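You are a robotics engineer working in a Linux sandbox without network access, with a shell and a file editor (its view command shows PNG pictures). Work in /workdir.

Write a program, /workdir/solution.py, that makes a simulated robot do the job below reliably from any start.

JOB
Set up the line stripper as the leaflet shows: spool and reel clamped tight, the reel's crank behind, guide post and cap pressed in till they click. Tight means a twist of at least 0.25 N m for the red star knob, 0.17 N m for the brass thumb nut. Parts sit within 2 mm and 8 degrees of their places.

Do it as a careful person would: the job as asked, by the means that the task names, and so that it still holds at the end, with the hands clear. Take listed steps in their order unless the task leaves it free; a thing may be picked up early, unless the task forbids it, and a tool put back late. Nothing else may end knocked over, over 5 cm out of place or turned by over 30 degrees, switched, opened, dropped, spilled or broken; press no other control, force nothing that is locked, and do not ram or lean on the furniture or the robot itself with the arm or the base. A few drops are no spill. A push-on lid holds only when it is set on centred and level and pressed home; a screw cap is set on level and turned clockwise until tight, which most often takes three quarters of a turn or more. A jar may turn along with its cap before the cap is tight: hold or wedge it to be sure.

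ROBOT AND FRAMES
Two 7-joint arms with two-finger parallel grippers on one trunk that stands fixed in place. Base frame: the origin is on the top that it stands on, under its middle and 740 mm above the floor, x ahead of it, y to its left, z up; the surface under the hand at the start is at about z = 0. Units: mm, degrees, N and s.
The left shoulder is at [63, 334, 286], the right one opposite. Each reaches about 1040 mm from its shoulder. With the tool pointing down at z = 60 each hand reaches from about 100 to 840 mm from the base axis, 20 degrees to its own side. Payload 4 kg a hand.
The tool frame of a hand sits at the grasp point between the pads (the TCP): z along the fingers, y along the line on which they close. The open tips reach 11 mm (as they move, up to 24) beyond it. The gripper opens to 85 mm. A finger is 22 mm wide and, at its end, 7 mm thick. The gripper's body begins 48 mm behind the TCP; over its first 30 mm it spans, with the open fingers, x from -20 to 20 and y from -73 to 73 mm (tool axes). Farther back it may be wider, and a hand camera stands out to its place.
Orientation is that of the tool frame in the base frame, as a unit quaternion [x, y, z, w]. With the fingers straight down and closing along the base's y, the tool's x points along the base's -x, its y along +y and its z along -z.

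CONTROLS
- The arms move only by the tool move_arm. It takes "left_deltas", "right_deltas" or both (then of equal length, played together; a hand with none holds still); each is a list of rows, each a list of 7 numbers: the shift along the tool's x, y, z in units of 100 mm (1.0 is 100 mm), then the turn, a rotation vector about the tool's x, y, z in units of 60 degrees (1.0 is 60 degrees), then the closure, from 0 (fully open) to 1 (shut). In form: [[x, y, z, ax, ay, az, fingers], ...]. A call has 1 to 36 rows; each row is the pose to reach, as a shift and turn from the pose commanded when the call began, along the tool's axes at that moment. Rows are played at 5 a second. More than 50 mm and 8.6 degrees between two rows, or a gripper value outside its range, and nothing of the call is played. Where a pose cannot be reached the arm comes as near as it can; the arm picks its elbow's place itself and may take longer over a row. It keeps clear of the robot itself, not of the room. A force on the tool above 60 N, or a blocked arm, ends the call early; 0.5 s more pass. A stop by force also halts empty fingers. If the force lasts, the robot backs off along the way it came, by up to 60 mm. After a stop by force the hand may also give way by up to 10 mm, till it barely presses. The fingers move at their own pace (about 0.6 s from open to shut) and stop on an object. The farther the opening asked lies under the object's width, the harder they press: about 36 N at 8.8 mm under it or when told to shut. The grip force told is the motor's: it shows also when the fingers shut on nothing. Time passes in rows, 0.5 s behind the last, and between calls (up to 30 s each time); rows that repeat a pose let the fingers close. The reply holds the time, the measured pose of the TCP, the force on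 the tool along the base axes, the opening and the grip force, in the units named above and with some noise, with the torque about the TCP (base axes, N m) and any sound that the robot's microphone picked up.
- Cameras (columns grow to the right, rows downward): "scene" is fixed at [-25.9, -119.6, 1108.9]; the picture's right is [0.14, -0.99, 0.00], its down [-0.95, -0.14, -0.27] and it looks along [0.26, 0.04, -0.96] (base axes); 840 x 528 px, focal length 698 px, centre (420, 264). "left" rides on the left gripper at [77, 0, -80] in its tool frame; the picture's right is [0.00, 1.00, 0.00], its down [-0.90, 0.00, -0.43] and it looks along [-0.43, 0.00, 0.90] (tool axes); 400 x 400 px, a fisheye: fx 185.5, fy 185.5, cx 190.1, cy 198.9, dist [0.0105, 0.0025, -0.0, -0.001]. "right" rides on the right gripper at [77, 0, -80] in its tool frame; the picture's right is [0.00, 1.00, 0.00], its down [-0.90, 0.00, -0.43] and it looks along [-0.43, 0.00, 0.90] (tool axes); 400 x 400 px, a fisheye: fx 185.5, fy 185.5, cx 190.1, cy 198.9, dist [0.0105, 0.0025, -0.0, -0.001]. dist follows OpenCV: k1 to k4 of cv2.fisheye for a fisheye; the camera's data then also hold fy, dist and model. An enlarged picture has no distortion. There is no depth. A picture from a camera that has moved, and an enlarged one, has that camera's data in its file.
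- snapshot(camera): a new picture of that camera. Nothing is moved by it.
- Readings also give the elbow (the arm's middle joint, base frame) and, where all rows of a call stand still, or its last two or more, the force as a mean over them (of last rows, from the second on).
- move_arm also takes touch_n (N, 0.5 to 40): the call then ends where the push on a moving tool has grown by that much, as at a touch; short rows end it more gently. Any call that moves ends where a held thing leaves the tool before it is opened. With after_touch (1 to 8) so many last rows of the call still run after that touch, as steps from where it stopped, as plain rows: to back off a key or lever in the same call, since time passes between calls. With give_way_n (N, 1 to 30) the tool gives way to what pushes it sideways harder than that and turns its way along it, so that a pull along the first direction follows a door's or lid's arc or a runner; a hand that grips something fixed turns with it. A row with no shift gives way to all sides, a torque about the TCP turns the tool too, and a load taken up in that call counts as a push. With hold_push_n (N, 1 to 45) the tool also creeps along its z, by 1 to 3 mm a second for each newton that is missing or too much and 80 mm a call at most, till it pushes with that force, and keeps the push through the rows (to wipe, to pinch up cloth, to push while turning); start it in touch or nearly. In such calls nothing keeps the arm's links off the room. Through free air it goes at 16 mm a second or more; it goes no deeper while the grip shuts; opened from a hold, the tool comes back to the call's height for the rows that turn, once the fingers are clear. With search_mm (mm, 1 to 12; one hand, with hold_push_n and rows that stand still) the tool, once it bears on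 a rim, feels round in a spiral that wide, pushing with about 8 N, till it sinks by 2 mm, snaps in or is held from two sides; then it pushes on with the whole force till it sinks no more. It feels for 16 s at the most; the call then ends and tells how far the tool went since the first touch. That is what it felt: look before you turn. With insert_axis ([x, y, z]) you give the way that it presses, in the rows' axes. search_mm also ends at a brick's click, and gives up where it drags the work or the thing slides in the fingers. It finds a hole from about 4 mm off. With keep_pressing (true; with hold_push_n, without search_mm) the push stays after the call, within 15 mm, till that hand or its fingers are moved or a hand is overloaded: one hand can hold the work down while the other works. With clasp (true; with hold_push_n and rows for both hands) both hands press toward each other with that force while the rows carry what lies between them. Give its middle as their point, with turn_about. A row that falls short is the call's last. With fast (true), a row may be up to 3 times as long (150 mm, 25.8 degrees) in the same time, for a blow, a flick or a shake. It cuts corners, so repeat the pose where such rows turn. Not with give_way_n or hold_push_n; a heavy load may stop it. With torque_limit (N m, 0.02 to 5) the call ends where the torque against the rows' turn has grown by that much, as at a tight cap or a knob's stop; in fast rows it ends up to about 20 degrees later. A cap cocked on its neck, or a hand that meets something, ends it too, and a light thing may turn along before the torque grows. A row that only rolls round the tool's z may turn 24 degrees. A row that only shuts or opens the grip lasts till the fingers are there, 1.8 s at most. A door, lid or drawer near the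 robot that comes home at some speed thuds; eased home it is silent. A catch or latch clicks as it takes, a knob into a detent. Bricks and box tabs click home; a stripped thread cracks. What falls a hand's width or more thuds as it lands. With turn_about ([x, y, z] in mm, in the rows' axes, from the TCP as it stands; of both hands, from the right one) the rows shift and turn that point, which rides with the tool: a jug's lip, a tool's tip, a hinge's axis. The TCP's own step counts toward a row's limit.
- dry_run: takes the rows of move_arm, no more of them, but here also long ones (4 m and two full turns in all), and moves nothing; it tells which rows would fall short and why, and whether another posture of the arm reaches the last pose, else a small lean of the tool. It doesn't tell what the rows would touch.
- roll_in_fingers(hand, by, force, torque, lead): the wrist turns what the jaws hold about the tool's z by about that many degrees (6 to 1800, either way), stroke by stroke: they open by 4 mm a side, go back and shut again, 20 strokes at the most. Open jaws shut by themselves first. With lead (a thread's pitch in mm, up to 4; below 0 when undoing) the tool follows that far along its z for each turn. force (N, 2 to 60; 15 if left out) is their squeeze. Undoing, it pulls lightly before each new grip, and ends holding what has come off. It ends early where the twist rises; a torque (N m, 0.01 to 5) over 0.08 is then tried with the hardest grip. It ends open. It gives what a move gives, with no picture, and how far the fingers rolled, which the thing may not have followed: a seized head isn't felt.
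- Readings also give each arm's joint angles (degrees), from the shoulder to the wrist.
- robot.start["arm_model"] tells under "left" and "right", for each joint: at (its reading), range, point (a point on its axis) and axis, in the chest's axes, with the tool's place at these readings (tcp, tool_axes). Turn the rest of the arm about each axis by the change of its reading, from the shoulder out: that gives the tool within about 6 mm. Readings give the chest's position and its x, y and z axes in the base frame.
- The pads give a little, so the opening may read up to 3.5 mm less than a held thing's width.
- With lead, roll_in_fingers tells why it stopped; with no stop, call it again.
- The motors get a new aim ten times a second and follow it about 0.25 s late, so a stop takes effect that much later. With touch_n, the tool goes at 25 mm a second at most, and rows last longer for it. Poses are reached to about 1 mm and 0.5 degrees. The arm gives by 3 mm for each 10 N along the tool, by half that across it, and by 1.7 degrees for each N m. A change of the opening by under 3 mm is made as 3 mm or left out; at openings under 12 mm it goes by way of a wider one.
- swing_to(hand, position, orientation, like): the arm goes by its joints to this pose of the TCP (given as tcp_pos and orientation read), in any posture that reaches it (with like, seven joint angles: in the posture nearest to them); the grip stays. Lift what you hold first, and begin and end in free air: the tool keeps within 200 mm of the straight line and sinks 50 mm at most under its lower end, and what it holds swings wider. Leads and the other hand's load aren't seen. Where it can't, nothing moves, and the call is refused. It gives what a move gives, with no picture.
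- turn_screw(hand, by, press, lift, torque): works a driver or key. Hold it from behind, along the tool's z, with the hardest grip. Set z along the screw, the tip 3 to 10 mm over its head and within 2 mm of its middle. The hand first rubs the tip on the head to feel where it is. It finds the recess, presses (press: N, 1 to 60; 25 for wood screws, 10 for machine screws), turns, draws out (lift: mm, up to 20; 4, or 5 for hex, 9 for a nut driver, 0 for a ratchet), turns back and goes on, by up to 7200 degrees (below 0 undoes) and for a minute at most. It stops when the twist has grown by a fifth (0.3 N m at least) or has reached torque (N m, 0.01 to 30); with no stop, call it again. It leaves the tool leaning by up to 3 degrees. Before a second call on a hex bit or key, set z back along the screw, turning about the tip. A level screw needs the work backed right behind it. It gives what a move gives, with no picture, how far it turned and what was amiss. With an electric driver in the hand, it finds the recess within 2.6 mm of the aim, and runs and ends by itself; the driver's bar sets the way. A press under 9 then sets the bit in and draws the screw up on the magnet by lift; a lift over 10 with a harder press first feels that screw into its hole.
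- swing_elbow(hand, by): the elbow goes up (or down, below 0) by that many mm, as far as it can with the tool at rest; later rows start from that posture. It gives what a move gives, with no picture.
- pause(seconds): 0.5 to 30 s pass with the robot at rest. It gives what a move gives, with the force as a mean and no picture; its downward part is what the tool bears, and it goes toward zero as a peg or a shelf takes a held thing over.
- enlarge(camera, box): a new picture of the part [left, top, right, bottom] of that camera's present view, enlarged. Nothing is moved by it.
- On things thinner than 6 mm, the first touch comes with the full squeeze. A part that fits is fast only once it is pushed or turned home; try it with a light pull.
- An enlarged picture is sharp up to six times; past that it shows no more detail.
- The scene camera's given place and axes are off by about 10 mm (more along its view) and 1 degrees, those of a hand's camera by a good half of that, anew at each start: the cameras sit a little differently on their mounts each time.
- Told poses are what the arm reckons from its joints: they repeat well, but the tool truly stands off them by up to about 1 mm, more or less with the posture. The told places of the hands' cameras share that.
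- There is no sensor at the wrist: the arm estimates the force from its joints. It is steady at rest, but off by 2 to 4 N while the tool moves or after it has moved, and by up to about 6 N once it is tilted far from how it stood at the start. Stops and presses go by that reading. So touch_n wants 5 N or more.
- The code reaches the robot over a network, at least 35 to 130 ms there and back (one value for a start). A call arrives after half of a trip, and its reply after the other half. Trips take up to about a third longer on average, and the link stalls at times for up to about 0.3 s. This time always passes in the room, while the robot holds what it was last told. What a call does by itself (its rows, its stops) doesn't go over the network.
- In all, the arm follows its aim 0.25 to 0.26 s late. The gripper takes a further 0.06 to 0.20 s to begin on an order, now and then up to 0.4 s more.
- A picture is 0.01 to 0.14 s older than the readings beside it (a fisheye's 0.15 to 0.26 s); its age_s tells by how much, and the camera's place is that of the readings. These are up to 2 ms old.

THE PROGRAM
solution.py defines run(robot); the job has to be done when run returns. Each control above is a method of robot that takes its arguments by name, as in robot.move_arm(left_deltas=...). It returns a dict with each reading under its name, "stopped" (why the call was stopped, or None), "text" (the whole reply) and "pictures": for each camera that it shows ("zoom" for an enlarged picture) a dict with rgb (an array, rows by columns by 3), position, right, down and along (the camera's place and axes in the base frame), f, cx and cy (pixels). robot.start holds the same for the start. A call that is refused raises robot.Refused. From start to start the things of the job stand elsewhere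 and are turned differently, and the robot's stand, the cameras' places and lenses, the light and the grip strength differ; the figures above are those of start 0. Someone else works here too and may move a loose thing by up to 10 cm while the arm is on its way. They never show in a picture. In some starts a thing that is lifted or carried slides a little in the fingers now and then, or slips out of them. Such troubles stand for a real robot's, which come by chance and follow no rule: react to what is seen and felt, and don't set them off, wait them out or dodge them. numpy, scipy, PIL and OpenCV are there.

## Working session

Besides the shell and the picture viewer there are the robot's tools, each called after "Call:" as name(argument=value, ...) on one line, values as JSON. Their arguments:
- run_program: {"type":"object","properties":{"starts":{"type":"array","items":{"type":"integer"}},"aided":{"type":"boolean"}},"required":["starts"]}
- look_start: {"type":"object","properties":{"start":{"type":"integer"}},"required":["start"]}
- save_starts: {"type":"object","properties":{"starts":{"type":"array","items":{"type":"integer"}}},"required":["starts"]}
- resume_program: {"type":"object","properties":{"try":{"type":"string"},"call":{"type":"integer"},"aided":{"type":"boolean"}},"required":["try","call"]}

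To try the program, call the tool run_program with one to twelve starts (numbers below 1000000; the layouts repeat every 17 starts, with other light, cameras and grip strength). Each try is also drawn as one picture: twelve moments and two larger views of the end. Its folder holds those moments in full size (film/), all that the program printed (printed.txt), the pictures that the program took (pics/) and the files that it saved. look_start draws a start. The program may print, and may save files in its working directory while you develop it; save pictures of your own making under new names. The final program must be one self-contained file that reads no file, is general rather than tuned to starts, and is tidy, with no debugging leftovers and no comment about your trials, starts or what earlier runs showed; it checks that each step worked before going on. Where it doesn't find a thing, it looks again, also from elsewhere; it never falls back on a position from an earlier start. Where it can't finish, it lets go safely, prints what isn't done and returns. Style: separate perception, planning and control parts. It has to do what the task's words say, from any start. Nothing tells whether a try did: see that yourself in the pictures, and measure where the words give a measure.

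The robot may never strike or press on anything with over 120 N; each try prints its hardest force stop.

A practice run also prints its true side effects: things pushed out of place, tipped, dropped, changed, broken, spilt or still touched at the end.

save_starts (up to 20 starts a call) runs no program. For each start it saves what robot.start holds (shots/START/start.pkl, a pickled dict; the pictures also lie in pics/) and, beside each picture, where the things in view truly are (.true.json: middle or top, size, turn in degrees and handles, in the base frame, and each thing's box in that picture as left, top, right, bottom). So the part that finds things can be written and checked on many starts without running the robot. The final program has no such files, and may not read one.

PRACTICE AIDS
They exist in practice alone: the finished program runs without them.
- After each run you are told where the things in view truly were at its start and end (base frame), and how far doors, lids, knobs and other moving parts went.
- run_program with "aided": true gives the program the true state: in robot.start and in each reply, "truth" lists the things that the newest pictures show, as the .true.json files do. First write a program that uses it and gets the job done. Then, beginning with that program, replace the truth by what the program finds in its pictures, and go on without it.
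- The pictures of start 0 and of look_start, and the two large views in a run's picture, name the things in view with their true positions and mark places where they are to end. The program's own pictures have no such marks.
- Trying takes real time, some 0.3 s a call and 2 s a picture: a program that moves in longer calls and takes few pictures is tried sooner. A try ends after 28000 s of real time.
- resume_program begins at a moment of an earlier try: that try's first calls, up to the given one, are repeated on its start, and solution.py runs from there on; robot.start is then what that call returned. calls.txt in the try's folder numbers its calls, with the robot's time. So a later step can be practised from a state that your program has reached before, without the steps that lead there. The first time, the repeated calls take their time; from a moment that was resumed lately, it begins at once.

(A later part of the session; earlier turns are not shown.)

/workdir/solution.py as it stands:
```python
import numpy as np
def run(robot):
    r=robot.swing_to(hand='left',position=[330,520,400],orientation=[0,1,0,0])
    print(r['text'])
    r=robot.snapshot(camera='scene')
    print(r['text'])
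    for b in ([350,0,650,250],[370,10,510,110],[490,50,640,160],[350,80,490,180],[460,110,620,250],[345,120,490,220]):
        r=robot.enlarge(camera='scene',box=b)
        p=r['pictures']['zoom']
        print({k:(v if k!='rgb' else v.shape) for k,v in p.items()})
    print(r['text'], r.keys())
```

Call:
run_program(starts=[2], aided=true)

```text
start 2: the program ran to its end; ended at 16 s after 8 calls; force stops 0; side effects: none; picture: runs/002_start2/film.png
truly, at the start (base frame, mm): silver drive plate middle [232.0, 308.0, 15.0], turned -18.0 degrees; cream take-up spool middle [412.0, 307.0, 48.0], turned -13.0 degrees; black clamp disc middle [292.0, 468.0, 15.0], turned -21.0 degrees; brass guide roller middle [418.0, -214.0, 10.0], turned 42.0 degrees; small braid reel middle [568.0, -356.0, 59.0], turned 123.0 degrees; black foot clamp middle [429.0, -317.0, 15.0], turned -91.0 degrees; black foot clamp middle [428.0, -413.0, 15.0], turned -91.0 degrees; red star knob middle [457.0, 471.0, 10.0], turned 47.0 degrees; steel guide post middle [435.0, 70.0, 65.0], turned -90.0 degrees; blue roller cap middle [406.0, -160.0, 8.0], turned -58.0 degrees; brass thumb nut middle [320.0, -245.0, 7.0], turned -13.0 degrees; brass thumb nut middle [313.0, -93.0, 19.0], turned -124.0 degrees; leaflet middle [588.0, -22.0, 133.0], turned -93.0 degrees; parts board middle [435.0, 0.0, 15.0], turned -90.0 degrees; parts board middle [470.0, -366.0, 8.0], turned -91.0 degrees
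truly, at the end (base frame, mm): silver drive plate middle [232.0, 308.0, 15.0], turned -18.0 degrees; cream take-up spool middle [412.0, 307.0, 48.0], turned -13.0 degrees; black clamp disc middle [292.0, 468.0, 15.0], turned -21.0 degrees; brass guide roller middle [418.0, -214.0, 10.0], turned 42.0 degrees; small braid reel middle [568.0, -356.0, 59.0], turned 123.0 degrees; black foot clamp middle [429.0, -317.0, 15.0], turned -91.0 degrees; black foot clamp middle [428.0, -413.0, 15.0], turned -91.0 degrees; red star knob middle [457.0, 471.0, 10.0], turned 47.0 degrees; steel guide post middle [435.0, 70.0, 65.0], turned -90.0 degrees; blue roller cap middle [406.0, -160.0, 8.0], turned -58.0 degrees; brass thumb nut middle [320.0, -245.0, 7.0], turned -13.0 degrees; brass thumb nut middle [313.0, -93.0, 19.0], turned -124.0 degrees; rinse bottle middle [413.0, 690.0, 52.0], turned -90.0 degrees; washer tin middle [341.0, 680.0, 21.0], turned -90.0 degrees; parts board middle [331.0, 404.0, 5.0], turned -74.0 degrees; parts board middle [470.0, -366.0, 8.0], turned -91.0 degrees
clock: 14.9
left_tcp_pos: [329.3, 520.4, 399.9]
left_orientation: [0.001, 1.0, 0.002, -0.001]
left_contact_force: [0.8, -2.0, -0.6]
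left_torque: [0.39, -0.06, 0.07]
left_width: 85.2
left_gripper_force: 0.2
left_joint angles: [-8.8, 1.5, 27.6, 88.1, -0.5, 90.5, -143.4]
left_elbow: [73.0, 338.0, 705.9]
right_tcp_pos: [358.0, -288.7, 402.0]
right_orientation: [0.0, 1.0, 0.0, 0.0]
right_contact_force: [0.1, 0.1, -0.2]
right_torque: [-0.02, 0.01, 0.0]
right_width: 85.2
right_gripper_force: 0.2
right_joint angles: [110.4, -27.6, 66.0, 92.4, 25.4, 98.7, 137.1]
right_elbow: [135.0, -504.9, 660.9]
chest position: [0.0, 0.1, 285.8]
chest axes: [[1.0, 0.0, 0.0], [0.0, 1.0, 0.0], [0.0, 0.0, 1.0]]
taken
{'position': array([ -63.6, -136.8, 1155.5]), 'right': array([ 0.3319, -0.9433,  0.    ]), 'down': array([-0.8774, -0.3087, -0.3673]), 'along': array([ 0.3464,  0.1219, -0.9301]), 'f': 1531.9, 'cx': 251.0, 'cy': 557.6, 'age_s': 0.103, 'rgb': (528, 840, 3)}
{'position': array([ -63.6, -136.8, 1155.5]), 'right': array([ 0.3319, -0.9433,  0.    ]), 'down': array([-0.8774, -0.3087, -0.3673]), 'along': array([ 0.3464,  0.1219, -0.9301]), 'f': 3829.8, 'cx': 314.4, 'cy': 1341.1, 'age_s': 0.103, 'rgb': (528, 840, 3)}
{'position': array([ -63.6, -136.8, 1155.5]), 'right': array([ 0.3319, -0.9433,  0.    ]), 'down': array([-0.8774, -0.3087, -0.3673]), 'along': array([ 0.3464,  0.1219, -0.9301]), 'f': 3481.6, 'cx': -276.0, 'cy': 1027.2, 'age_s': 0.103, 'rgb': (528, 840, 3)}
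{'position': array([ -63.6, -136.8, 1155.5]), 'right': array([ 0.3319, -0.9433,  0.    ]), 'down': array([-0.8774, -0.3087, -0.3673]), 'along': array([ 0.3464,  0.1219, -0.9301]), 'f': 3829.8, 'cx': 420.0, 'cy': 971.5, 'age_s': 0.103, 'rgb': (528, 840, 3)}
{'position': array([ -63.6, -136.8, 1155.5]), 'right': array([ 0.3319, -0.9433,  0.    ]), 'down': array([-0.8774, -0.3087, -0.3673]), 'along': array([ 0.3464,  0.1219, -0.9301]), 'f': 2735.5, 'cx': -32.6, 'cy': 580.8, 'age_s': 0.094, 'rgb': (528, 840, 3)}
{'position': array([ -63.6, -136.8, 1155.5]), 'right': array([ 0.3319, -0.9433,  0.    ]), 'down': array([-0.8774, -0.3087, -0.3673]), 'along': array([ 0.3464,  0.1219, -0.9301]), 'f': 3829.8, 'cx': 433.2, 'cy': 760.3, 'age_s': 0.107, 'rgb': (528, 840, 3)}
5.28 times; it has an f, cx and cy of its own dict_keys(['stopped', 'text', '5.28 times; it has an f, cx and cy of its own', 'truth', 'pictures'])
```

```bash
cd /workdir; ls -R runs/002_start2 | head -70; cat runs/002_start2/calls.txt
```

```text
runs/002_start2:
calls.txt
film
film.png
pics
printed.txt
solution.py

runs/002_start2/film:
00_0s.png
01_0s.png
02_15s.png
03_15s.png
04_15s.png
05_15s.png
06_15s.png
07_15s.png
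08_15s.png
09_15s.png
10_16s.png
11_16s.png

runs/002_start2/pics:
000_left.json
000_left.png
000_right.json
000_right.png
000_scene.json
000_scene.png
003_scene.json
003_scene.png
004_zoom.json
004_zoom.png
005_zoom.json
005_zoom.png
006_zoom.json
006_zoom.png
007_zoom.json
007_zoom.png
008_zoom.json
008_zoom.png
009_zoom.json
009_zoom.png
1 14.9 s swing_to
2 14.9 s snapshot
3 15.0 s enlarge
4 15.1 s enlarge
5 15.2 s enlarge
6 15.3 s enlarge
7 15.4 s enlarge
8 15.5 s enlarge
```

```bash
cd /workdir; cat > mont.py <<'EOF'
import sys,cv2,numpy as np
def mont(ims,cols,w=None):
    ims=[cv2.imread(i) if isinstance(i,str) else i for i in ims]
    if w: ims=[cv2.resize(i,(w,int(i.shape[0]*w/i.shape[1])),interpolation=cv2.INTER_AREA) for i in ims]
    H=max(i.shape[0] for i in ims);W=max(i.shape[1] for i in ims)
    rows=(len(ims)+cols-1)//cols
    o=np.zeros((rows*H,cols*W,3),np.uint8)
    for k,i in enumerate(ims):
        o[k//cols*H:k//cols*H+i.shape[0],k%cols*W:k%cols*W+i.shape[1]]=i
    return o
if __name__=='__main__':
    out,cols,w=sys.argv[1],int(sys.argv[2]),int(sys.argv[3])
    cv2.imwrite(out,mont(sys.argv[4:],cols,w or None))
EOF
python3 mont.py tmp/a.png 2 0 runs/002_start2/pics/00[5678]_zoom.png
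```

```text
(no output)
```

View /workdir/tmp/a.png

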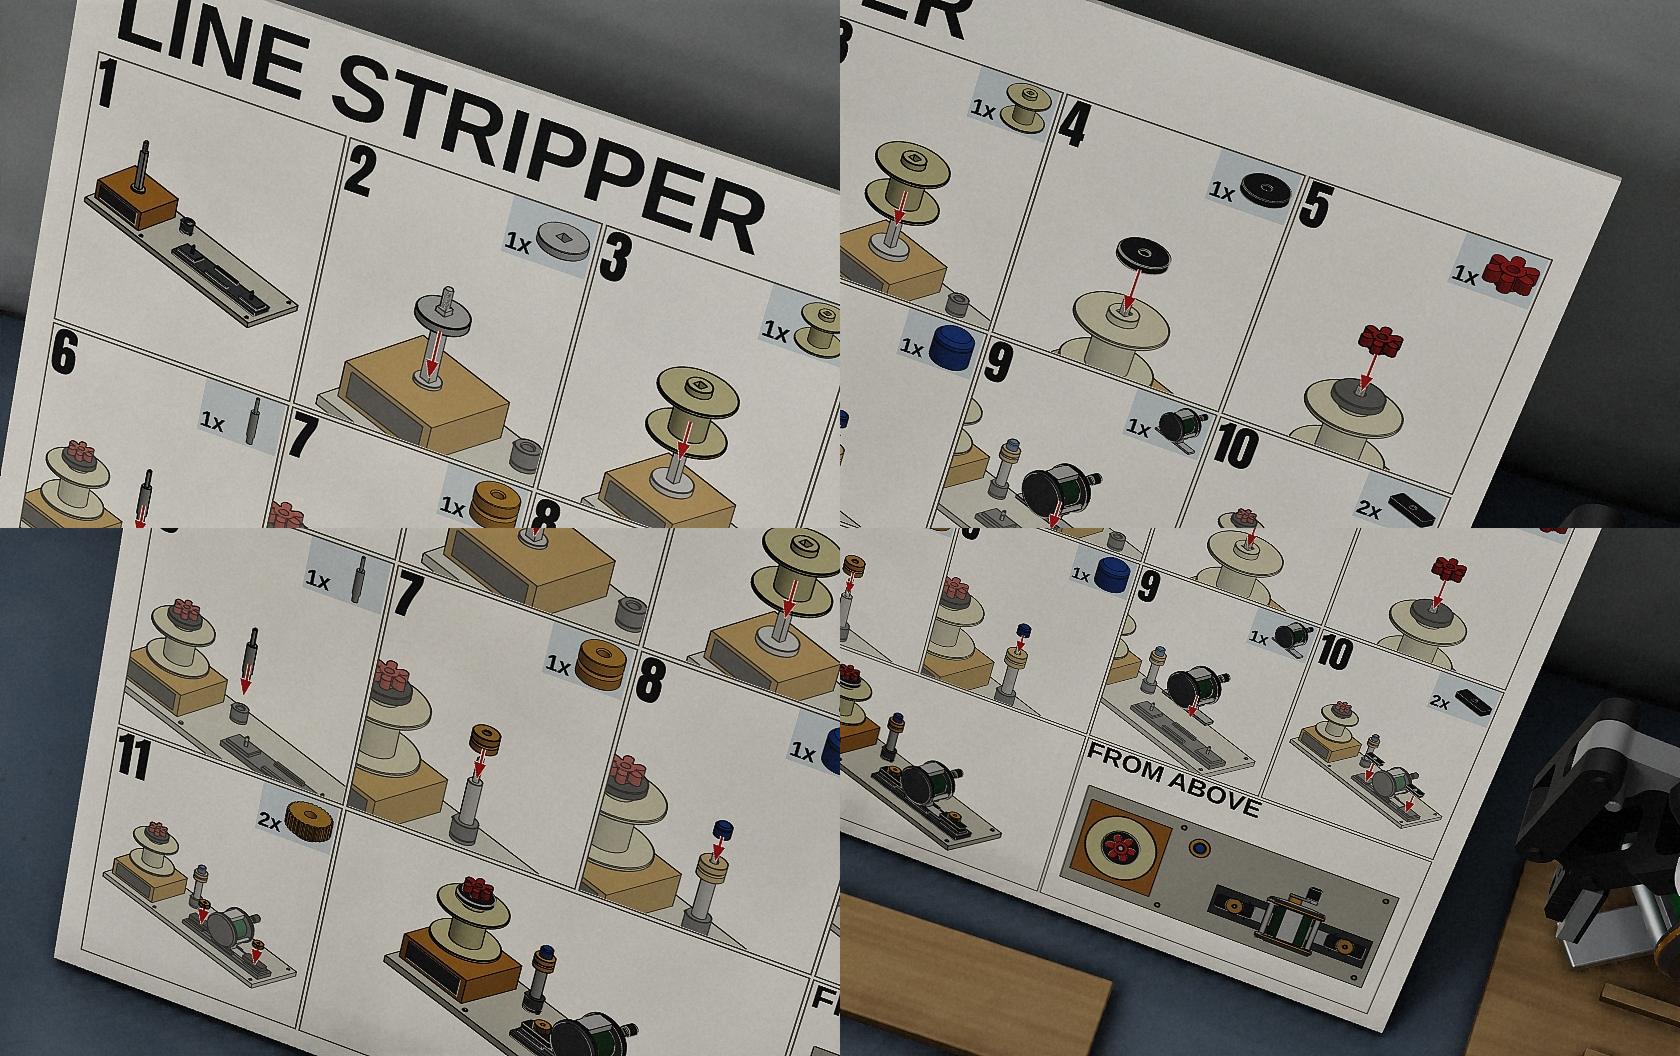

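```bash
cd /workdir
cat > lib0.py <<'EOF'
import numpy as np, pickle, time
from scipy.spatial.transform import Rotation as Rot
SH={'left':np.array([60.,330]),'right':np.array([60.,-330])}
def wrap(a): return (a+180)%360-180
def down(yaw,pitch=0):
    c,s=np.cos(np.radians(yaw)),np.sin(np.radians(yaw))
    R=np.array([[c,s,0],[s,-c,0],[0,0,-1.]]).T
    return R@Rot.from_euler('y',pitch,degrees=True).as_matrix()
class Arm:
    def __init__(s,robot,h):
        s.robot=robot;s.h=h;s.read(robot.start);s.grip=0. if s.w>80 else 1.
    def read(s,r):
        h=s.h
        if h+'_tcp_pos' not in r: return r
        s.p=np.array(r[h+'_tcp_pos']);s.R=Rot.from_quat(r[h+'_orientation']).as_matrix()
        s.q=np.array(r[h+'_joint angles']);s.f=np.array(r[h+'_contact_force']);s.w=r[h+'_width'];s.t=np.array(r[h+'_torque']);s.last=r
        return r
    def show(s,tag=''):
        r=s.last
        print(tag,'t',r.get('clock'),'p',s.p,'yaw %.1f'%s.yaw(),'q',s.q,'f',s.f,'tq',s.t,'w',s.w,'el',r[s.h+'_elbow'],r['stopped'],[l for l in r['text'].split('\n') if not l.startswith(('left_','right_','chest','clock'))])
    def yaw(s): return np.degrees(np.arctan2(s.R[0,1],-s.R[1,1]))
    def rows(s,poses,**kw):
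        p0,R0=s.p,s.R
        for i in range(0,len(poses),36):
            rows=[[*map(float,R0.T@(p-p0)/100),*map(float,Rot.from_matrix(R0.T@R).as_rotvec(degrees=True)/60),float(s.grip)] for p,R in poses[i:i+36]]
            r=s.read(s.robot.move_arm(**{s.h+'_deltas':rows},**kw))
            if r['stopped']: break
            p0,R0=poses[i:i+36][-1]
        return r
    def go(s,p,yaw,pitch=0,step=45,**kw):
        p=np.array(p,float)
        az=lambda p:np.degrees(np.arctan2(*(p[:2]-SH[s.h])[::-1]))
        y0=s.yaw(); rel0=wrap(y0-az(s.p))
        if abs(rel0)>90 and np.sign(rel0)!=np.sign(SG[s.h]*s.q[6]): rel0-=360*np.sign(rel0)
        rel1=wrap(yaw-az(p))
        dy=rel1-rel0+wrap(az(p)-az(s.p))
        E0=Rot.from_matrix(down(y0).T@s.R).as_rotvec(degrees=True);E1=np.array([0,pitch,0.])
        n=int(max(np.linalg.norm(p-s.p)/step,np.hypot(dy,np.linalg.norm(E1-E0))/8))+1
        return s.rows([(s.p+(p-s.p)*t,down(y0+dy*t)@Rot.from_rotvec(E0+(E1-E0)*t,degrees=True).as_matrix()) for t in np.arange(1,n+1)/n],**kw)
SG={'left':-1,'right':1}
EOF
cat > t.py <<'EOF'
def run(robot):
    L,Rr=Arm(robot,'left'),Arm(robot,'right')
    L.show();Rr.show()
    t=time.time()
    r=L.go([330,420,330],-90);L.show(time.time()-t);print(r.keys(),r['pictures'].keys())
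    for b in ([0,0,400,400],[40,0,340,250],[90,50,290,250],[157,120,223,186]):
        r=robot.enlarge(camera='left',box=b);p=r['pictures']['zoom']
        print(r['text'],{k:(v if k!='rgb' else v.shape) for k,v in p.items()},time.time()-t)
    r=Rr.go([420,-130,200],130,-20);Rr.show(time.time()-t)
    r=robot.snapshot(camera='right');print(time.time()-t)
    r=Rr.go([330,-130,150],90,0);Rr.show(time.time()-t)
    r=robot.snapshot(camera='right')
    r=robot.enlarge(camera='right',box=[90,30,290,230])
    r=robot.snapshot(camera='scene');print(time.time()-t)
    print(robot.dry_run(right_deltas=[[0,0,-1,0,0,0,0],[0,-2,-1,0,0,0,0],[0,7,-1,0,0,0,0]]))
EOF
cat lib0.py t.py > solution.py
```

```text
(no output)
```

Call:
run_program(starts=[2], aided=true)

```text
start 2: the program ran to its end; ended at 9 s after 12 calls; force stops 0; side effects: none; picture: runs/003_start2/film.png
truly, at the start (base frame, mm): silver drive plate middle [232.0, 308.0, 15.0], turned -18.0 degrees; cream take-up spool middle [412.0, 307.0, 48.0], turned -13.0 degrees; black clamp disc middle [292.0, 468.0, 15.0], turned -21.0 degrees; brass guide roller middle [418.0, -214.0, 10.0], turned 42.0 degrees; small braid reel middle [568.0, -356.0, 59.0], turned 123.0 degrees; black foot clamp middle [429.0, -317.0, 15.0], turned -91.0 degrees; black foot clamp middle [428.0, -413.0, 15.0], turned -91.0 degrees; red star knob middle [457.0, 471.0, 10.0], turned 47.0 degrees; steel guide post middle [435.0, 70.0, 65.0], turned -90.0 degrees; blue roller cap middle [406.0, -160.0, 8.0], turned -58.0 degrees; brass thumb nut middle [320.0, -245.0, 7.0], turned -13.0 degrees; brass thumb nut middle [313.0, -93.0, 19.0], turned -124.0 degrees; leaflet middle [588.0, -22.0, 133.0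], turned -93.0 degrees; parts board middle [435.0, 0.0, 15.0], turned -90.0 degrees; parts board middle [470.0, -366.0, 8.0], turned -91.0 degrees
truly, at the end (base frame, mm): silver drive plate middle [232.0, 308.0, 15.0], turned -18.0 degrees; cream take-up spool middle [412.0, 307.0, 48.0], turned -13.0 degrees; black clamp disc middle [292.0, 468.0, 15.0], turned -21.0 degrees; brass guide roller middle [418.0, -214.0, 10.0], turned 42.0 degrees; small braid reel middle [568.0, -356.0, 59.0], turned 123.0 degrees; black foot clamp middle [429.0, -317.0, 15.0], turned -91.0 degrees; black foot clamp middle [428.0, -413.0, 15.0], turned -91.0 degrees; red star knob middle [457.0, 471.0, 10.0], turned 47.0 degrees; steel guide post middle [435.0, 70.0, 65.0], turned -90.0 degrees; blue roller cap middle [406.0, -160.0, 8.0], turned -58.0 degrees; brass thumb nut middle [320.0, -245.0, 7.0], turned -13.0 degrees; brass thumb nut middle [313.0, -93.0, 19.0], turned -124.0 degrees; parts board middle [435.0, 0.0, 15.0], turned -90.0 degrees; leaflet middle [588.0, -22.0, 133.0], turned -93.0 degrees; parts board middle [470.0, -366.0, 8.0], turned -91.0 degrees; parts board middle [331.0, 404.0, 5.0], turned -74.0 degrees
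ast pose from here)', 'right hand would fall short': 'row 3 (row 3: joint 1 at its end (1 is at the shoulder); short by 383.0 mm and 0.0 degrees; no clear posture reaches the last pose from here)', 'truth': [{'name': 'silver drive plate', 'centre': [232.0, 308.0, 15.0], 'size': [56.0, 56.0, 10.0], 'yaw': -18.0, 'tilt': 0, 'foot_top_z': [10.0, 20.0]}, {'name': 'cream take-up spool', 'centre': [412.0, 307.0, 48.0], 'size': [104.0, 104.0, 80.0], 'yaw': -13.0, 'tilt': 9, 'foot_top_z': [-3.0, 99.0]}, {'name': 'black clamp disc', 'centre': [292.0, 468.0, 15.0], 'size': [56.0, 56.0, 10.0], 'yaw': -21.0, 'tilt': 0, 'foot_top_z': [10.0, 20.0]}, {'name': 'brass guide roller', 'centre': [418.0, -214.0, 10.0], 'size': [30.0, 30.0, 20.0], 'yaw': 42.0, 'tilt': 0, 'foot_top_z': [0.0, 20.0]}, {'name': 'small braid reel', 'centre': [568.0, -356.0, 59.0], 'size': [124.0, 112.0, 98.0], 'yaw': 123.0, 'tilt': 0, 'foot_top_z': [10.0, 108.0]}, {'name': 'black foot clamp', 'centre': [429.0, -317.0, 15.0], 'size': [56.0, 22.0, 10.0], 'yaw': -91.0, 'tilt': 0, 'foot_top_z': [10.0, 20.0]}, {'name': 'black foot clamp', 'centre': [428.0, -413.0, 15.0], 'size': [56.0, 22.0, 10.0], 'yaw': -91.0, 'tilt': 0, 'foot_top_z': [10.0, 20.0]}, {'name': 'red star knob', 'centre': [457.0, 471.0, 10.0], 'size': [44.0, 40.0, 16.0], 'yaw': 47.0, 'tilt': 14, 'foot_top_z': [-5.0, 25.0]}, {'name': 'steel guide post', 'centre': [435.0, 70.0, 65.0], 'size': [16.0, 16.0, 105.0], 'yaw': -90.0, 'tilt': 0, 'foot_top_z': [12.0, 117.0]}, {'name': 'blue roller cap', 'centre': [406.0, -160.0, 8.0], 'size': [18.0, 18.0, 15.0], 'yaw': -58.0, 'tilt': 0, 'foot_top_z': [0.0, 15.0]}, {'name': 'brass thumb nut', 'centre': [320.0, -245.0, 7.0], 'size': [25.0, 25.0, 14.0], 'yaw': -13.0, 'tilt': 0, 'foot_top_z': [0.0, 14.0]}, {'name': 'brass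 thumb nut', 'centre': [313.0, -93.0, 19.0], 'size': [25.0, 25.0, 14.0], 'yaw': -124.0, 'tilt': 0, 'foot_top_z': [12.0, 26.0]}, {'name': 'parts board', 'centre': [435.0, 0.0, 15.0], 'size': [210.0, 56.0, 30.0], 'yaw': -90.0, 'tilt': 0, 'foot_top_z': [0.0, 30.0]}, {'name': 'leaflet', 'centre': [588.0, -22.0, 133.0], 'size': [420.0, 193.0, 265.0], 'yaw': -93.0, 'tilt': 0, 'foot_top_z': [0.0, 265.0]}, {'name': 'parts board', 'centre': [470.0, -366.0, 8.0], 'size': [200.0, 250.0, 16.0], 'yaw': -91.0, 'tilt': 0, 'foot_top_z': [0.0, 16.0]}, {'name': 'parts board', 'centre': [331.0, 404.0, 5.0], 'size': [200.0, 250.0, 10.0], 'yaw': -74.0, 'tilt': 0, 'foot_top_z': [0.0, 10.0]}], 'pictures': {}}
```

```bash
cd /workdir; d=$(ls -d runs/* | tail -1); ls $d/pics/*.png; python3 mont.py tmp/a.png 4 400 $(ls $d/pics/*.png | tail -n +4)
```

```text
runs/003_start2/pics/000_left.png
runs/003_start2/pics/000_right.png
runs/003_start2/pics/000_scene.png
runs/003_start2/pics/002_zoom.png
runs/003_start2/pics/003_zoom.png
runs/003_start2/pics/004_zoom.png
runs/003_start2/pics/005_zoom.png
runs/003_start2/pics/008_right.png
runs/003_start2/pics/010_right.png
runs/003_start2/pics/011_zoom.png
runs/003_start2/pics/012_scene.png
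```

View /workdir/tmp/a.png

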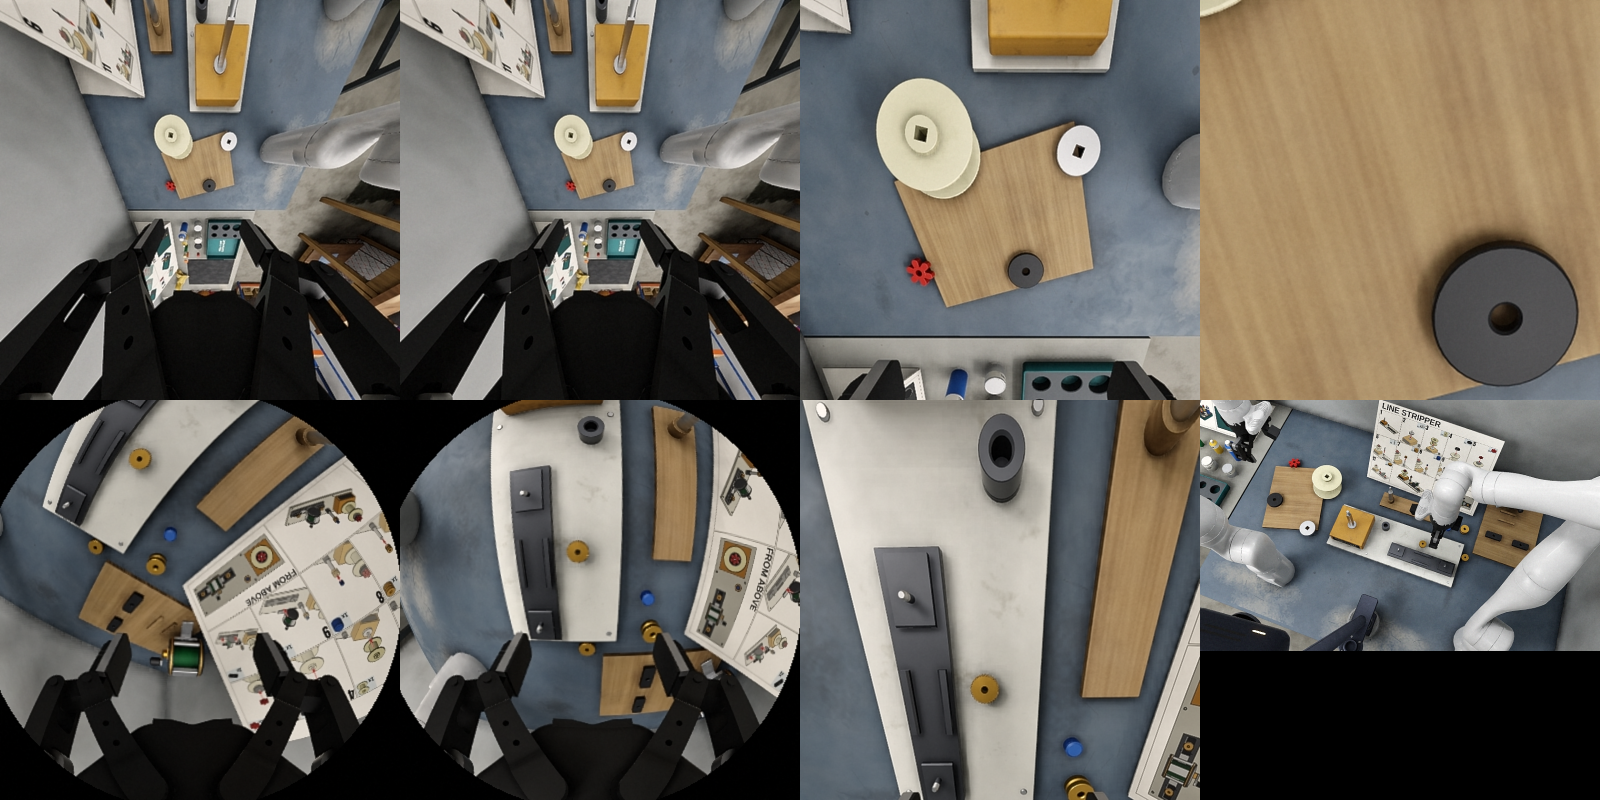

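```bash
cd /workdir; cut -c1-420 runs/003_start2/printed.txt
```

```text
 t 0.0 p [365.8  86.2 406.9] yaw 180.0 q [ 24.   11.6 -18.7  75.8   3.7  93.2 137.9] f [0. 0. 0.] tq [0. 0. 0.] w 85.2 el [138.2, 302.1, 698.0] None []
 t 0.0 p [ 358.  -288.7  402. ] yaw 180.0 q [110.4 -27.6  66.   92.4  25.4  98.7 137.1] f [0. 0. 0.] tq [0. 0. 0.] w 85.2 el [135.0, -504.9, 660.9] None []
2.2573401927948 t 3.3 p [329.8 420.1 329.6] yaw -90.2 q [ -7.4  -3.3  10.5 105.5   0.7  77.9 107.8] f [ 0.5 -0.5 -1. ] tq [-0.17 -0.02 -0.08] w 85.2 el [36.0, 332.0, 705.9] None ["left joints allow a turn about the tool's z of: [70.0, -280.0]"]
dict_keys(['stopped', 'text', 'clock', 'left_tcp_pos', 'left_orientation', 'left_contact_force', 'left_torque', 'left_width', 'left_gripper_force', 'left_joint angles', 'left_elbow', 'right_tcp_pos', 'right_orientation', 'right_contact_force', 'right_torque', 'right_width', 'right_gripper_force', 'right_joint angles', 'right_elbow', "left joints allow a turn about the tool's z of", 'chest position', 'chest axes', 'tr
0.50 times; it has an f, cx and cy of its own {'position': array([331.6, 343.8, 409.6]), 'right': array([-1.    ,  0.0019,  0.0036]), 'down': array([0.0033, 0.9029, 0.4298]), 'along': array([-0.0024,  0.4298, -0.9029]), 'f': 93.2, 'cx': 199.8, 'cy': 199.8, 'age_s': 0.181, 'rgb': (400, 400, 3)} 2.8981382846832275
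0.50 times; it has an f, cx and cy of its own {'position': array([331.6, 343.7, 409.6]), 'right': array([-1.    ,  0.0024,  0.0036]), 'down': array([0.0037, 0.9028, 0.4299]), 'along': array([-0.0022,  0.4299, -0.9028]), 'f': 93.2, 'cx': 199.8, 'cy': 199.8, 'age_s': 0.171, 'rgb': (400, 400, 3)} 3.2954206466674805
1.36 times; it has an f, cx and cy of its own {'position': array([331.6, 343.7, 409.6]), 'right': array([-1.    ,  0.0026,  0.0036]), 'down': array([0.004 , 0.9028, 0.43  ]), 'along': array([-0.0021,  0.43  , -0.9028]), 'f': 253.0, 'cx': 200.1, 'cy': 309.1, 'age_s': 0.185, 'rgb': (400, 400, 3)} 3.672196388244629
5.57 times; it has an f, cx and cy of its own {'position': array([331.7, 343.7, 409.6]), 'right': array([-1.    ,  0.0027,  0.0036]), 'down': array([0.0041, 0.9028, 0.43  ]), 'along': array([-0.0021,  0.43  , -0.9028]), 'f': 1032.6, 'cx': 200.5, 'cy': 471.8, 'age_s': 0.178, 'rgb': (400, 400, 3)} 3.986713409423828
5.843180418014526 t 6.4 p [ 420.1 -129.5  200.2] yaw 130.2 q [175.3 -40.  106.5 106.9  56.7  80.9  42. ] f [ 1.8  1.4 -0.6] tq [-0.09  0.31 -0.05] w 85.2 el [326.0, -338.1, 611.9] None ["right joints allow a turn about the tool's z of: [210.0, -140.0]"]
6.459411382675171
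7.665226459503174 t 8.3 p [ 328.9 -130.3  150.2] yaw 89.5 q [162.1 -35.5 105.2 121.9  42.5  55.9   8.8] f [1.4 0.7 1. ] tq [0.04 0.34 0.11] w 85.2 el [292.2, -391.0, 631.9] None ["right joints allow a turn about the tool's z of: [200.0, -200.0]"]
9.172779560089111
{'stopped': None, 'text': 'right hand would fall short: row 3 (row 3: joint 1 at its end (1 is at the shoulder); short by 383.0 mm and 0.0 degrees; no clear posture reaches the last pose from here)', 'right hand would fall short': 'row 3 (row 3: joint 1 at its end (1 is at the shoulder); short by 383.0 mm and 0.0 degrees; no clear posture reaches the last pose from here)', 'truth': [{'name': 'silver drive plate', 'ce
```

```bash
cd /workdir; cat >> lib0.py <<'EOF'
_LOG=open('log.txt','w')
def print(*a):
    _LOG.write(' '.join(str(x) for x in a)+'\n');_LOG.flush()
def fish(pic,P):
    d=np.atleast_2d(P)-pic['position'];x,y,z=d@pic['right'],d@pic['down'],d@pic['along']
    r=np.hypot(x,y)+1e-9;th=np.arctan2(r,z);k=pic['dist']
    td=th*(1+k[0]*th**2+k[1]*th**4+k[2]*th**6+k[3]*th**8)
    return np.c_[pic['cx']+pic['f']*td*x/r,pic['cy']+pic['fy']*td*y/r]
SHOTS=[]
def zoom(a,P,rad,tag=''):
    st=a.robot.start;p0=st['pictures'][a.h] if a.h in st.get('pictures',{}) else None
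    if not hasattr(a,'lens'):
        p0=a.robot.snapshot(camera=a.h)['pictures'][a.h];a.lens=p0
        a.cp=a.R.T@(p0['position']-a.p);a.cR=a.R.T@np.array([p0['right'],p0['down'],p0['along']]).T
    c=a.p+a.R@a.cp;R=a.R@a.cR
    d=R.T@(np.array(P,float)-c);u=d[:2]/d[2];h=rad/d[2]*np.linalg.norm(d)/d[2]
    return zoomuv(a,u,h,tag)
def zoomuv(a,u,h,tag=''):
    if not hasattr(a,'lens'):
        p0=a.robot.snapshot(camera=a.h)['pictures'][a.h];a.lens=p0
        a.cp=a.R.T@(p0['position']-a.p);a.cR=a.R.T@np.array([p0['right'],p0['down'],p0['along']]).T
    pts=np.array([[u[0]+i*h,u[1]+j*h,1] for i,j in((-1,0),(1,0),(0,1),(0,-1))])
    px=fish(dict(a.lens,position=np.zeros(3),right=np.eye(3)[0],down=np.eye(3)[1],along=np.eye(3)[2]),pts)
    box=[float(v) for v in np.clip([*px.min(0),*px.max(0)],0,400)]
    r=a.robot.enlarge(camera=a.h,box=box);p=dict(r['pictures']['zoom'])
    p.update(tp=a.p.copy(),tR=a.R.copy(),q=a.q.copy(),h=a.h,tag=tag,w=a.w,truth=r.get('truth'),box=box);SHOTS.append(p)
    return p
def dump(): pickle.dump(SHOTS,open('shots.pkl','wb'))
def home(a,p,yaw):
    az=np.degrees(np.arctan2(*(np.array(p[:2])-SH[a.h])[::-1]));s=SG[a.h]
    like=[s*az,5,0,90,0,85,s*wrap(yaw-az)]
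    a.read(a.robot.swing_to(hand=a.h,position=list(map(float,p)),orientation=list(Rot.from_matrix(down(yaw)).as_quat()),like=list(map(float,like))));a.show('home')
def view(a,P,dist,yaw,pitch,rad,tag='',el=None):
    R=down(yaw,pitch);d=R@np.array([-0.43,0,0.903] if el is None else [-np.sin(np.radians(el)),0,np.cos(np.radians(el))]);c=np.array(P)-dist*d
    a.go(c-R@np.array([77,0,-80.]),yaw,pitch);a.read(a.robot.pause(seconds=0.5));a.show(tag)
    for r in np.atleast_1d(rad): p=zoom(a,P,r,tag)
    return p
EOF
cat > t.py <<'EOF'
def run(robot):
    L,R=Arm(robot,'left'),Arm(robot,'right')
    try:
        home(R,[380,-330,380],150)
        L.go([330,420,330],170);L.show()
        for yaw in (170,90,0,-90,-130):
            view(L,[350,380,0],400,yaw,0,[250,140],'calL',el=10)
        for yaw,pi in ((-90,25),(-90,-25),(60,-25),(60,25)):
            view(L,[350,380,0],380,yaw,pi,[250,140],'calL',el=10)
        for yaw,pi in ((90,-30),(0,-30),(-90,0)):
            view(L,[412,307,50],230,yaw,pi,[80,30],'spool')
        for yaw,pi in ((90,-30),(0,0)):
            view(L,[457,471,10],180,yaw,pi,[35],'knob',el=15)
        for yaw,pi in ((90,-20),(0,0)):
            view(L,[292,468,15],180,yaw,pi,[35],'disc',el=15)
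        for yaw,pi in ((90,-35),(0,-10),(-90,-35),(130,-35),(100,20)):
            view(L,[290,140,120],230,yaw,pi,[110,60],'shaft')
        L.go([330,420,330],90);L.show()
        for yaw in (170,90,0,-90,-130):
            view(R,[380,-200,0],440,yaw,0,[250,140],'calR',el=10)
        for yaw,pi in ((-90,25),(-90,-25),(90,-25),(90,25)):
            view(R,[380,-200,0],420,yaw,pi,[250,140],'calR',el=10)
        for yaw,pi in ((90,20),(180,-35),(-90,-30)):
            view(R,[260,-100,25],230,yaw,pi,[130],'seat')
            for y in (-20,-100,-180): zoom(R,[260,y,25],50,'seat')
        for yaw,pi in ((90,20),(180,-25),(-90,-30)):
            view(R,[330,40,25],260,yaw,pi,[50],'socket')
            zoom(R,[435,70,70],65,'post')
        R.go([420,-330,300],120)
        for yaw,pi in ((120,20),(170,-35),(-150,-35),(-90,-30),(-60,-10)):
            view(R,[568,-356,59],300,yaw,pi,[90],'reel')
            zoom(R,[429,-317,15],45,'clamp')
        R.go([420,-330,300],120)
        view(R,[535,-170,40],260,178,-10,[90,50],'leaflet')
        zoom(R,[406,-160,8],40,'cap');zoom(R,[418,-214,10],40,'roller')
    finally: dump()
EOF
cat lib0.py t.py > solution.py
```

```text
(no output)
```

Call:
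run_program(starts=[2], aided=true)

```text
start 2: the program ran to its end; ended at 222 s after 180 calls; force stops 0; side effects: none; picture: runs/004_start2/film.png
truly, at the start (base frame, mm): silver drive plate middle [232.0, 308.0, 15.0], turned -18.0 degrees; cream take-up spool middle [412.0, 307.0, 48.0], turned -13.0 degrees; black clamp disc middle [292.0, 468.0, 15.0], turned -21.0 degrees; brass guide roller middle [418.0, -214.0, 10.0], turned 42.0 degrees; small braid reel middle [568.0, -356.0, 59.0], turned 123.0 degrees; black foot clamp middle [429.0, -317.0, 15.0], turned -91.0 degrees; black foot clamp middle [428.0, -413.0, 15.0], turned -91.0 degrees; red star knob middle [457.0, 471.0, 10.0], turned 47.0 degrees; steel guide post middle [435.0, 70.0, 65.0], turned -90.0 degrees; blue roller cap middle [406.0, -160.0, 8.0], turned -58.0 degrees; brass thumb nut middle [320.0, -245.0, 7.0], turned -13.0 degrees; brass thumb nut middle [313.0, -93.0, 19.0], turned -124.0 degrees; leaflet middle [588.0, -22.0, 133.0], turned -93.0 degrees; parts board middle [435.0, 0.0, 15.0], turned -90.0 degrees; parts board middle [470.0, -366.0, 8.0], turned -91.0 degrees
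truly, at the end (base frame, mm): silver drive plate middle [232.0, 308.0, 15.0], turned -18.0 degrees; cream take-up spool middle [412.0, 307.0, 48.0], turned -13.0 degrees; black clamp disc middle [292.0, 468.0, 15.0], turned -21.0 degrees; brass guide roller middle [418.0, -214.0, 10.0], turned 42.0 degrees; small braid reel middle [568.0, -356.0, 59.0], turned 123.0 degrees; black foot clamp middle [429.0, -317.0, 15.0], turned -91.0 degrees; black foot clamp middle [428.0, -413.0, 15.0], turned -91.0 degrees; red star knob middle [457.0, 471.0, 10.0], turned 47.0 degrees; steel guide post middle [435.0, 70.0, 65.0], turned -90.0 degrees; blue roller cap middle [406.0, -160.0, 8.0], turned -58.0 degrees; brass thumb nut middle [320.0, -245.0, 7.0], turned -13.0 degrees; brass thumb nut middle [313.0, -93.0, 19.0], turned -124.0 degrees; leaflet middle [588.0, -22.0, 133.0], turned -93.0 degrees; parts board middle [435.0, 0.0, 15.0], turned -90.0 degrees; parts board middle [470.0, -366.0, 8.0], turned -91.0 degrees; parts board middle [331.0, 404.0, 5.0], turned -74.0 degrees
```

```bash
cd /workdir; d=$(ls -d runs/* | tail -1); ls $d; sed -e 's/ f \[.*el / el /' -e 's/\[".*//' $d/log.txt
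```

```text
calls.txt
film
film.png
log.txt
pics
printed.txt
shots.pkl
solution.py
home t 5.7 p [ 379.9 -329.7  380.3] yaw 150.2 q [ 1.270e+01  5.000e-01  1.310e+01  9.260e+01 -1.000e-01  8.700e+01
  1.506e+02] el [65.9, -334.0, 706.7] None []
 t 15.6 p [330.1 420.8 329.6] yaw 170.0 q [  -9.8   -3.2    8.4  105.5    0.6   77.8 -151.9] el [36.9, 330.9, 706.0] None 
calL t 17.7 p [357.7 377.7 314.1] yaw 170.0 q [  -5.7   -0.3    3.7  105.6    0.    74.8 -160.7] el [58.0, 335.0, 707.2] None []
calL t 21.8 p [349.7 372.6 313.7] yaw 89.8 q [ -4.3  -1.5   4.  106.9   0.2  74.6 -81.6] el [48.9, 335.2, 706.0] None []
calL t 26.1 p [342.2 379.5 314. ] yaw -0.0 q [-3.000e+00 -2.700e+00  7.200e+00  1.079e+02  1.000e-01  7.450e+01
  1.010e+01] el [41.0, 334.0, 706.0] None []
calL t 30.3 p [350.1 388.2 313.8] yaw -89.8 q [-1.500e+00 -1.400e+00  9.900e+00  1.067e+02  1.000e-01  7.450e+01
  1.012e+02] el [51.1, 334.9, 706.0] None []
calL t 33.3 p [354.7 385.4 314.4] yaw -130.1 q [ -0.8  -0.7   9.8 105.9   0.4  74.8 140.5] el [55.8, 334.8, 707.2] None []
calL t 37.0 p [350.3 513.4 262. ] yaw -90.0 q [-25.9  21.4  29.7  96.6 -24.   86.9 151.9] el [198.1, 404.0, 675.9] None []
calL t 41.5 p [350.4 267.5 271.2] yaw -90.2 q [ 47.7   9.6  16.6 108.9  19.1  75.9  52.2] el [113.1, 280.9, 700.1] None []
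calL t 48.0 p [405.9 478.4 271.3] yaw 60.3 q [ -1.2  33.8  53.3  84.3 -29.2 100.7  -3.6] el [298.0, 342.9, 631.9] None []
calL t 52.3 p [282.3 264.2 261.4] yaw 59.9 q [  49.3   -4.1    0.6  125.5   25.6   69.2 -119.9] el [44.0, 356.0, 706.1] None []
spool t 56.6 p [411.5 389.1 150.6] yaw 90.0 q [-17.3  29.4  19.6 110.2 -36.5  66.5 -31.8] el [258.2, 397.8, 650.9] None []
spool t 61.6 p [495.2 307.9 149.6] yaw 0.1 q [ 3.4 48.2  2.8 70.  -2.6 91.9 -0.6] el [373.9, 316.9, 566.0] None []
spool t 65.8 p [411.7 285.5 177.1] yaw -90.2 q [-10.2  17.3 -21.5 114.2   8.2  49.7  74.5] el [180.1, 358.1, 688.1] None []
knob t 73.1 p [457.1 491.  106.4] yaw 90.1 q [-28.   43.1  17.   92.7 -34.8  72.  -28.4] el [311.8, 470.9, 591.9] None []
knob t 77.4 p [426.7 470.4 103.2] yaw 0.1 q [-18.9  27.6   3.1 113.8  -2.3  38.4  23.3] el [243.2, 398.0, 657.9] None []
disc t 81.6 p [291.9 471.9 114.4] yaw 89.9 q [-30.   24.8  22.5 124.1 -27.3  52.8 -17.5] el [212.0, 425.2, 667.1] None []
disc t 85.7 p [261.1 468.3 108.9] yaw -0.1 q [-29.6  13.    5.8 138.9  -2.2  28.1  37.3] el [140.1, 381.9, 696.0] None []
shaft t 90.0 p [290.4 232.  213.4] yaw 90.1 q [ -2.3   5.   18.8 134.8 -39.9  61.6 -42.6] el [98.9, 337.0, 705.1] None []
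shaft t 94.3 p [333.4 139.7 241.5] yaw -0.0 q [ 26.   14.3  -4.9 103.8  -4.2  70.9 -29.2] el [155.1, 290.0, 694.0] None []
shaft t 98.6 p [290.4  48.6 212.2] yaw -89.9 q [ 49.7  37.8 -22.6  85.   23.8  94.5  12.2] el [230.0, 139.1, 620.1] None []
shaft t 105.8 p [240.5 185.7 212.2] yaw 96.7 q [-13.7  -5.3  -1.7 144.9 -45.1  54.2 -53.1] el [20.9, 325.9, 705.0] None []
shaft t 110.5 p [293.9 118.9 246.9] yaw 100.2 q [  22.8   22.3  -38.7   99.6   19.8   83.  -167.9] el [207.2, 276.0, 676.9] None []
 t 113.9 p [331.4 417.7 330.5] yaw 89.8 q [ -9.8  -3.5   7.9 105.5   0.5  77.6 -72.2] el [34.9, 331.0, 706.1] None 
calR t 116.9 p [ 381.7 -201.1  353.3] yaw 169.8 q [ 23.1   4.6   1.8  93.1  -0.4  82.1 148.6] el [92.9, -321.8, 705.1] None []
calR t 121.6 p [ 379.6 -199.8  353. ] yaw 89.8 q [26.1  4.5  4.4 93.3 -0.2 82.3 68.2] el [93.0, -319.8, 705.0] None []
calR t 125.8 p [ 379.4 -200.   353.4] yaw 0.5 q [ 29.1   4.4   8.   93.4  -0.8  82.3 -20.6] el [91.0, -319.1, 705.1] None []
calR t 130.0 p [ 380.  -199.3  353. ] yaw -90.5 q [  32.5    4.4   11.2   93.4   -0.5   82.2 -111.7] el [91.0, -317.0, 705.1] None []
calR t 132.8 p [ 380.2 -199.7  353.6] yaw -129.4 q [  33.7    4.4   12.9   93.4   -0.9   82.3 -150.2] el [91.1, -315.8, 705.0] None []
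calR t 135.9 p [380.4 -55.2 301.4] yaw -90.5 q [  55.1   29.9    6.5   72.6   12.5   96.8 -139.9] el [184.9, -160.1, 650.0] None []
calR t 139.4 p [ 380.8 -337.4  304.1] yaw -89.7 q [-18.8   7.9   5.3 104.2 -23.7  79.8 -58.9] el [113.0, -354.1, 702.9] None []
calR t 145.9 p [380.9 -62.4 304.9] yaw 89.9 q [ 30.6  33.7 -37.   72.4  29.8 102.9  24. ] el [262.2, -218.8, 638.0] None []
calR t 149.5 p [ 379.4 -344.5  301. ] yaw 90.1 q [-63.1  12.8 -46.6 103.2 -14.9  75.9 111.5] el [94.0, -413.0, 697.0] None []
seat t 153.0 p [ 260.3 -122.6  152.3] yaw 90.0 q [-21.4  12.9 -54.3 138.2 -16.7  24.4  73.3] el [139.9, -370.0, 696.8] None []
seat t 157.7 p [169.8 -99.9 116.6] yaw 179.8 q [ 75.4  28.7 -40.  141.6  63.6  57.5   9.8] el [117.0, -140.0, 656.9] None []
seat t 166.8 p [ 257.6 -180.5  125.4] yaw -83.0 q [-18.8  17.2 -21.3 144.9 -49.6  31.7 -39. ] el [173.8, -375.1, 688.1] None []
socket t 173.5 p [330.1  19.3 183.3] yaw 89.9 q [  1.   29.2 -56.6 112.9  19.8  35.1  24.6] el [260.8, -334.9, 656.2] None []
socket t 177.9 p [232.5  40.1 150.1] yaw 179.9 q [ 46.2  35.4 -54.  114.7  61.5  65.2  45.6] el [232.0, -162.8, 632.1] None []
socket t 186.5 p [330.7 -67.5 141.2] yaw -89.9 q [  8.9  20.1 -15.8 131.2 -54.1  27.5 -64.7] el [202.0, -313.1, 681.0] None []
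reel t 195.2 p [ 576.2 -370.   256.3] yaw 120.0 q [-26.4  44.1 -30.3  58.9   3.8  92.1 121.4] el [318.0, -465.1, 590.1] None []
reel t 200.1 p [ 418.5 -329.5  186.4] yaw 169.8 q [-12.3   3.5 -22.5 144.4  93.6  12.5  70.1] el [81.1, -341.1, 705.9] None []
reel t 208.0 p [ 435.8 -391.7  186.4] yaw -61.2 q [-20.   37.1   9.   88.6 -23.7  86.3 -24.2] el [297.9, -422.1, 621.0] None ['the right forearm leant on something, up to 13 N', 'stops so far: 1']
reel t 210.1 p [ 438.5 -390.1  187.2] yaw -61.7 q [-19.9  37.1   9.   88.4 -24.1  86.3 -24.6] el [297.9, -422.1, 621.0] None ['stops so far: 2']
reel t 212.9 p [ 610.2 -429.   237.6] yaw -60.0 q [ -8.3  42.7  13.5  57.4 -15.7  88.4 -39.6] el [343.0, -377.1, 594.0] None ['stops so far: 2']
leaflet t 221.8 p [ 473.6 -167.9  187. ] yaw 178.0 q [ -1.4  24.  -34.7 106.3  25.3  47.4 131.9] el [228.2, -341.0, 672.1] None ['stops so far: 2']
```

```bash
cd /workdir; cat > show.py <<'EOF'
import sys,pickle,cv2
from mont import mont
S=pickle.load(open(sys.argv[1]+'/shots.pkl','rb'))
cols=int(sys.argv[2]);tags=sys.argv[3:]
ims=[]
for i,s in enumerate(S):
    if s['tag'] in tags or str(i) in tags:
        im=s['rgb'][:,:,::-1].copy();cv2.putText(im,f"{i} {s['tag']} f{s['f']:.0f}",(3,14),0,.5,(0,255,255),1);ims.append(im)
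cv2.imwrite('tmp/a.png',mont(ims,cols));print(len(ims))
EOF
python3 show.py runs/004_start2 5 reel clamp leaflet cap roller
```

```text
14
```

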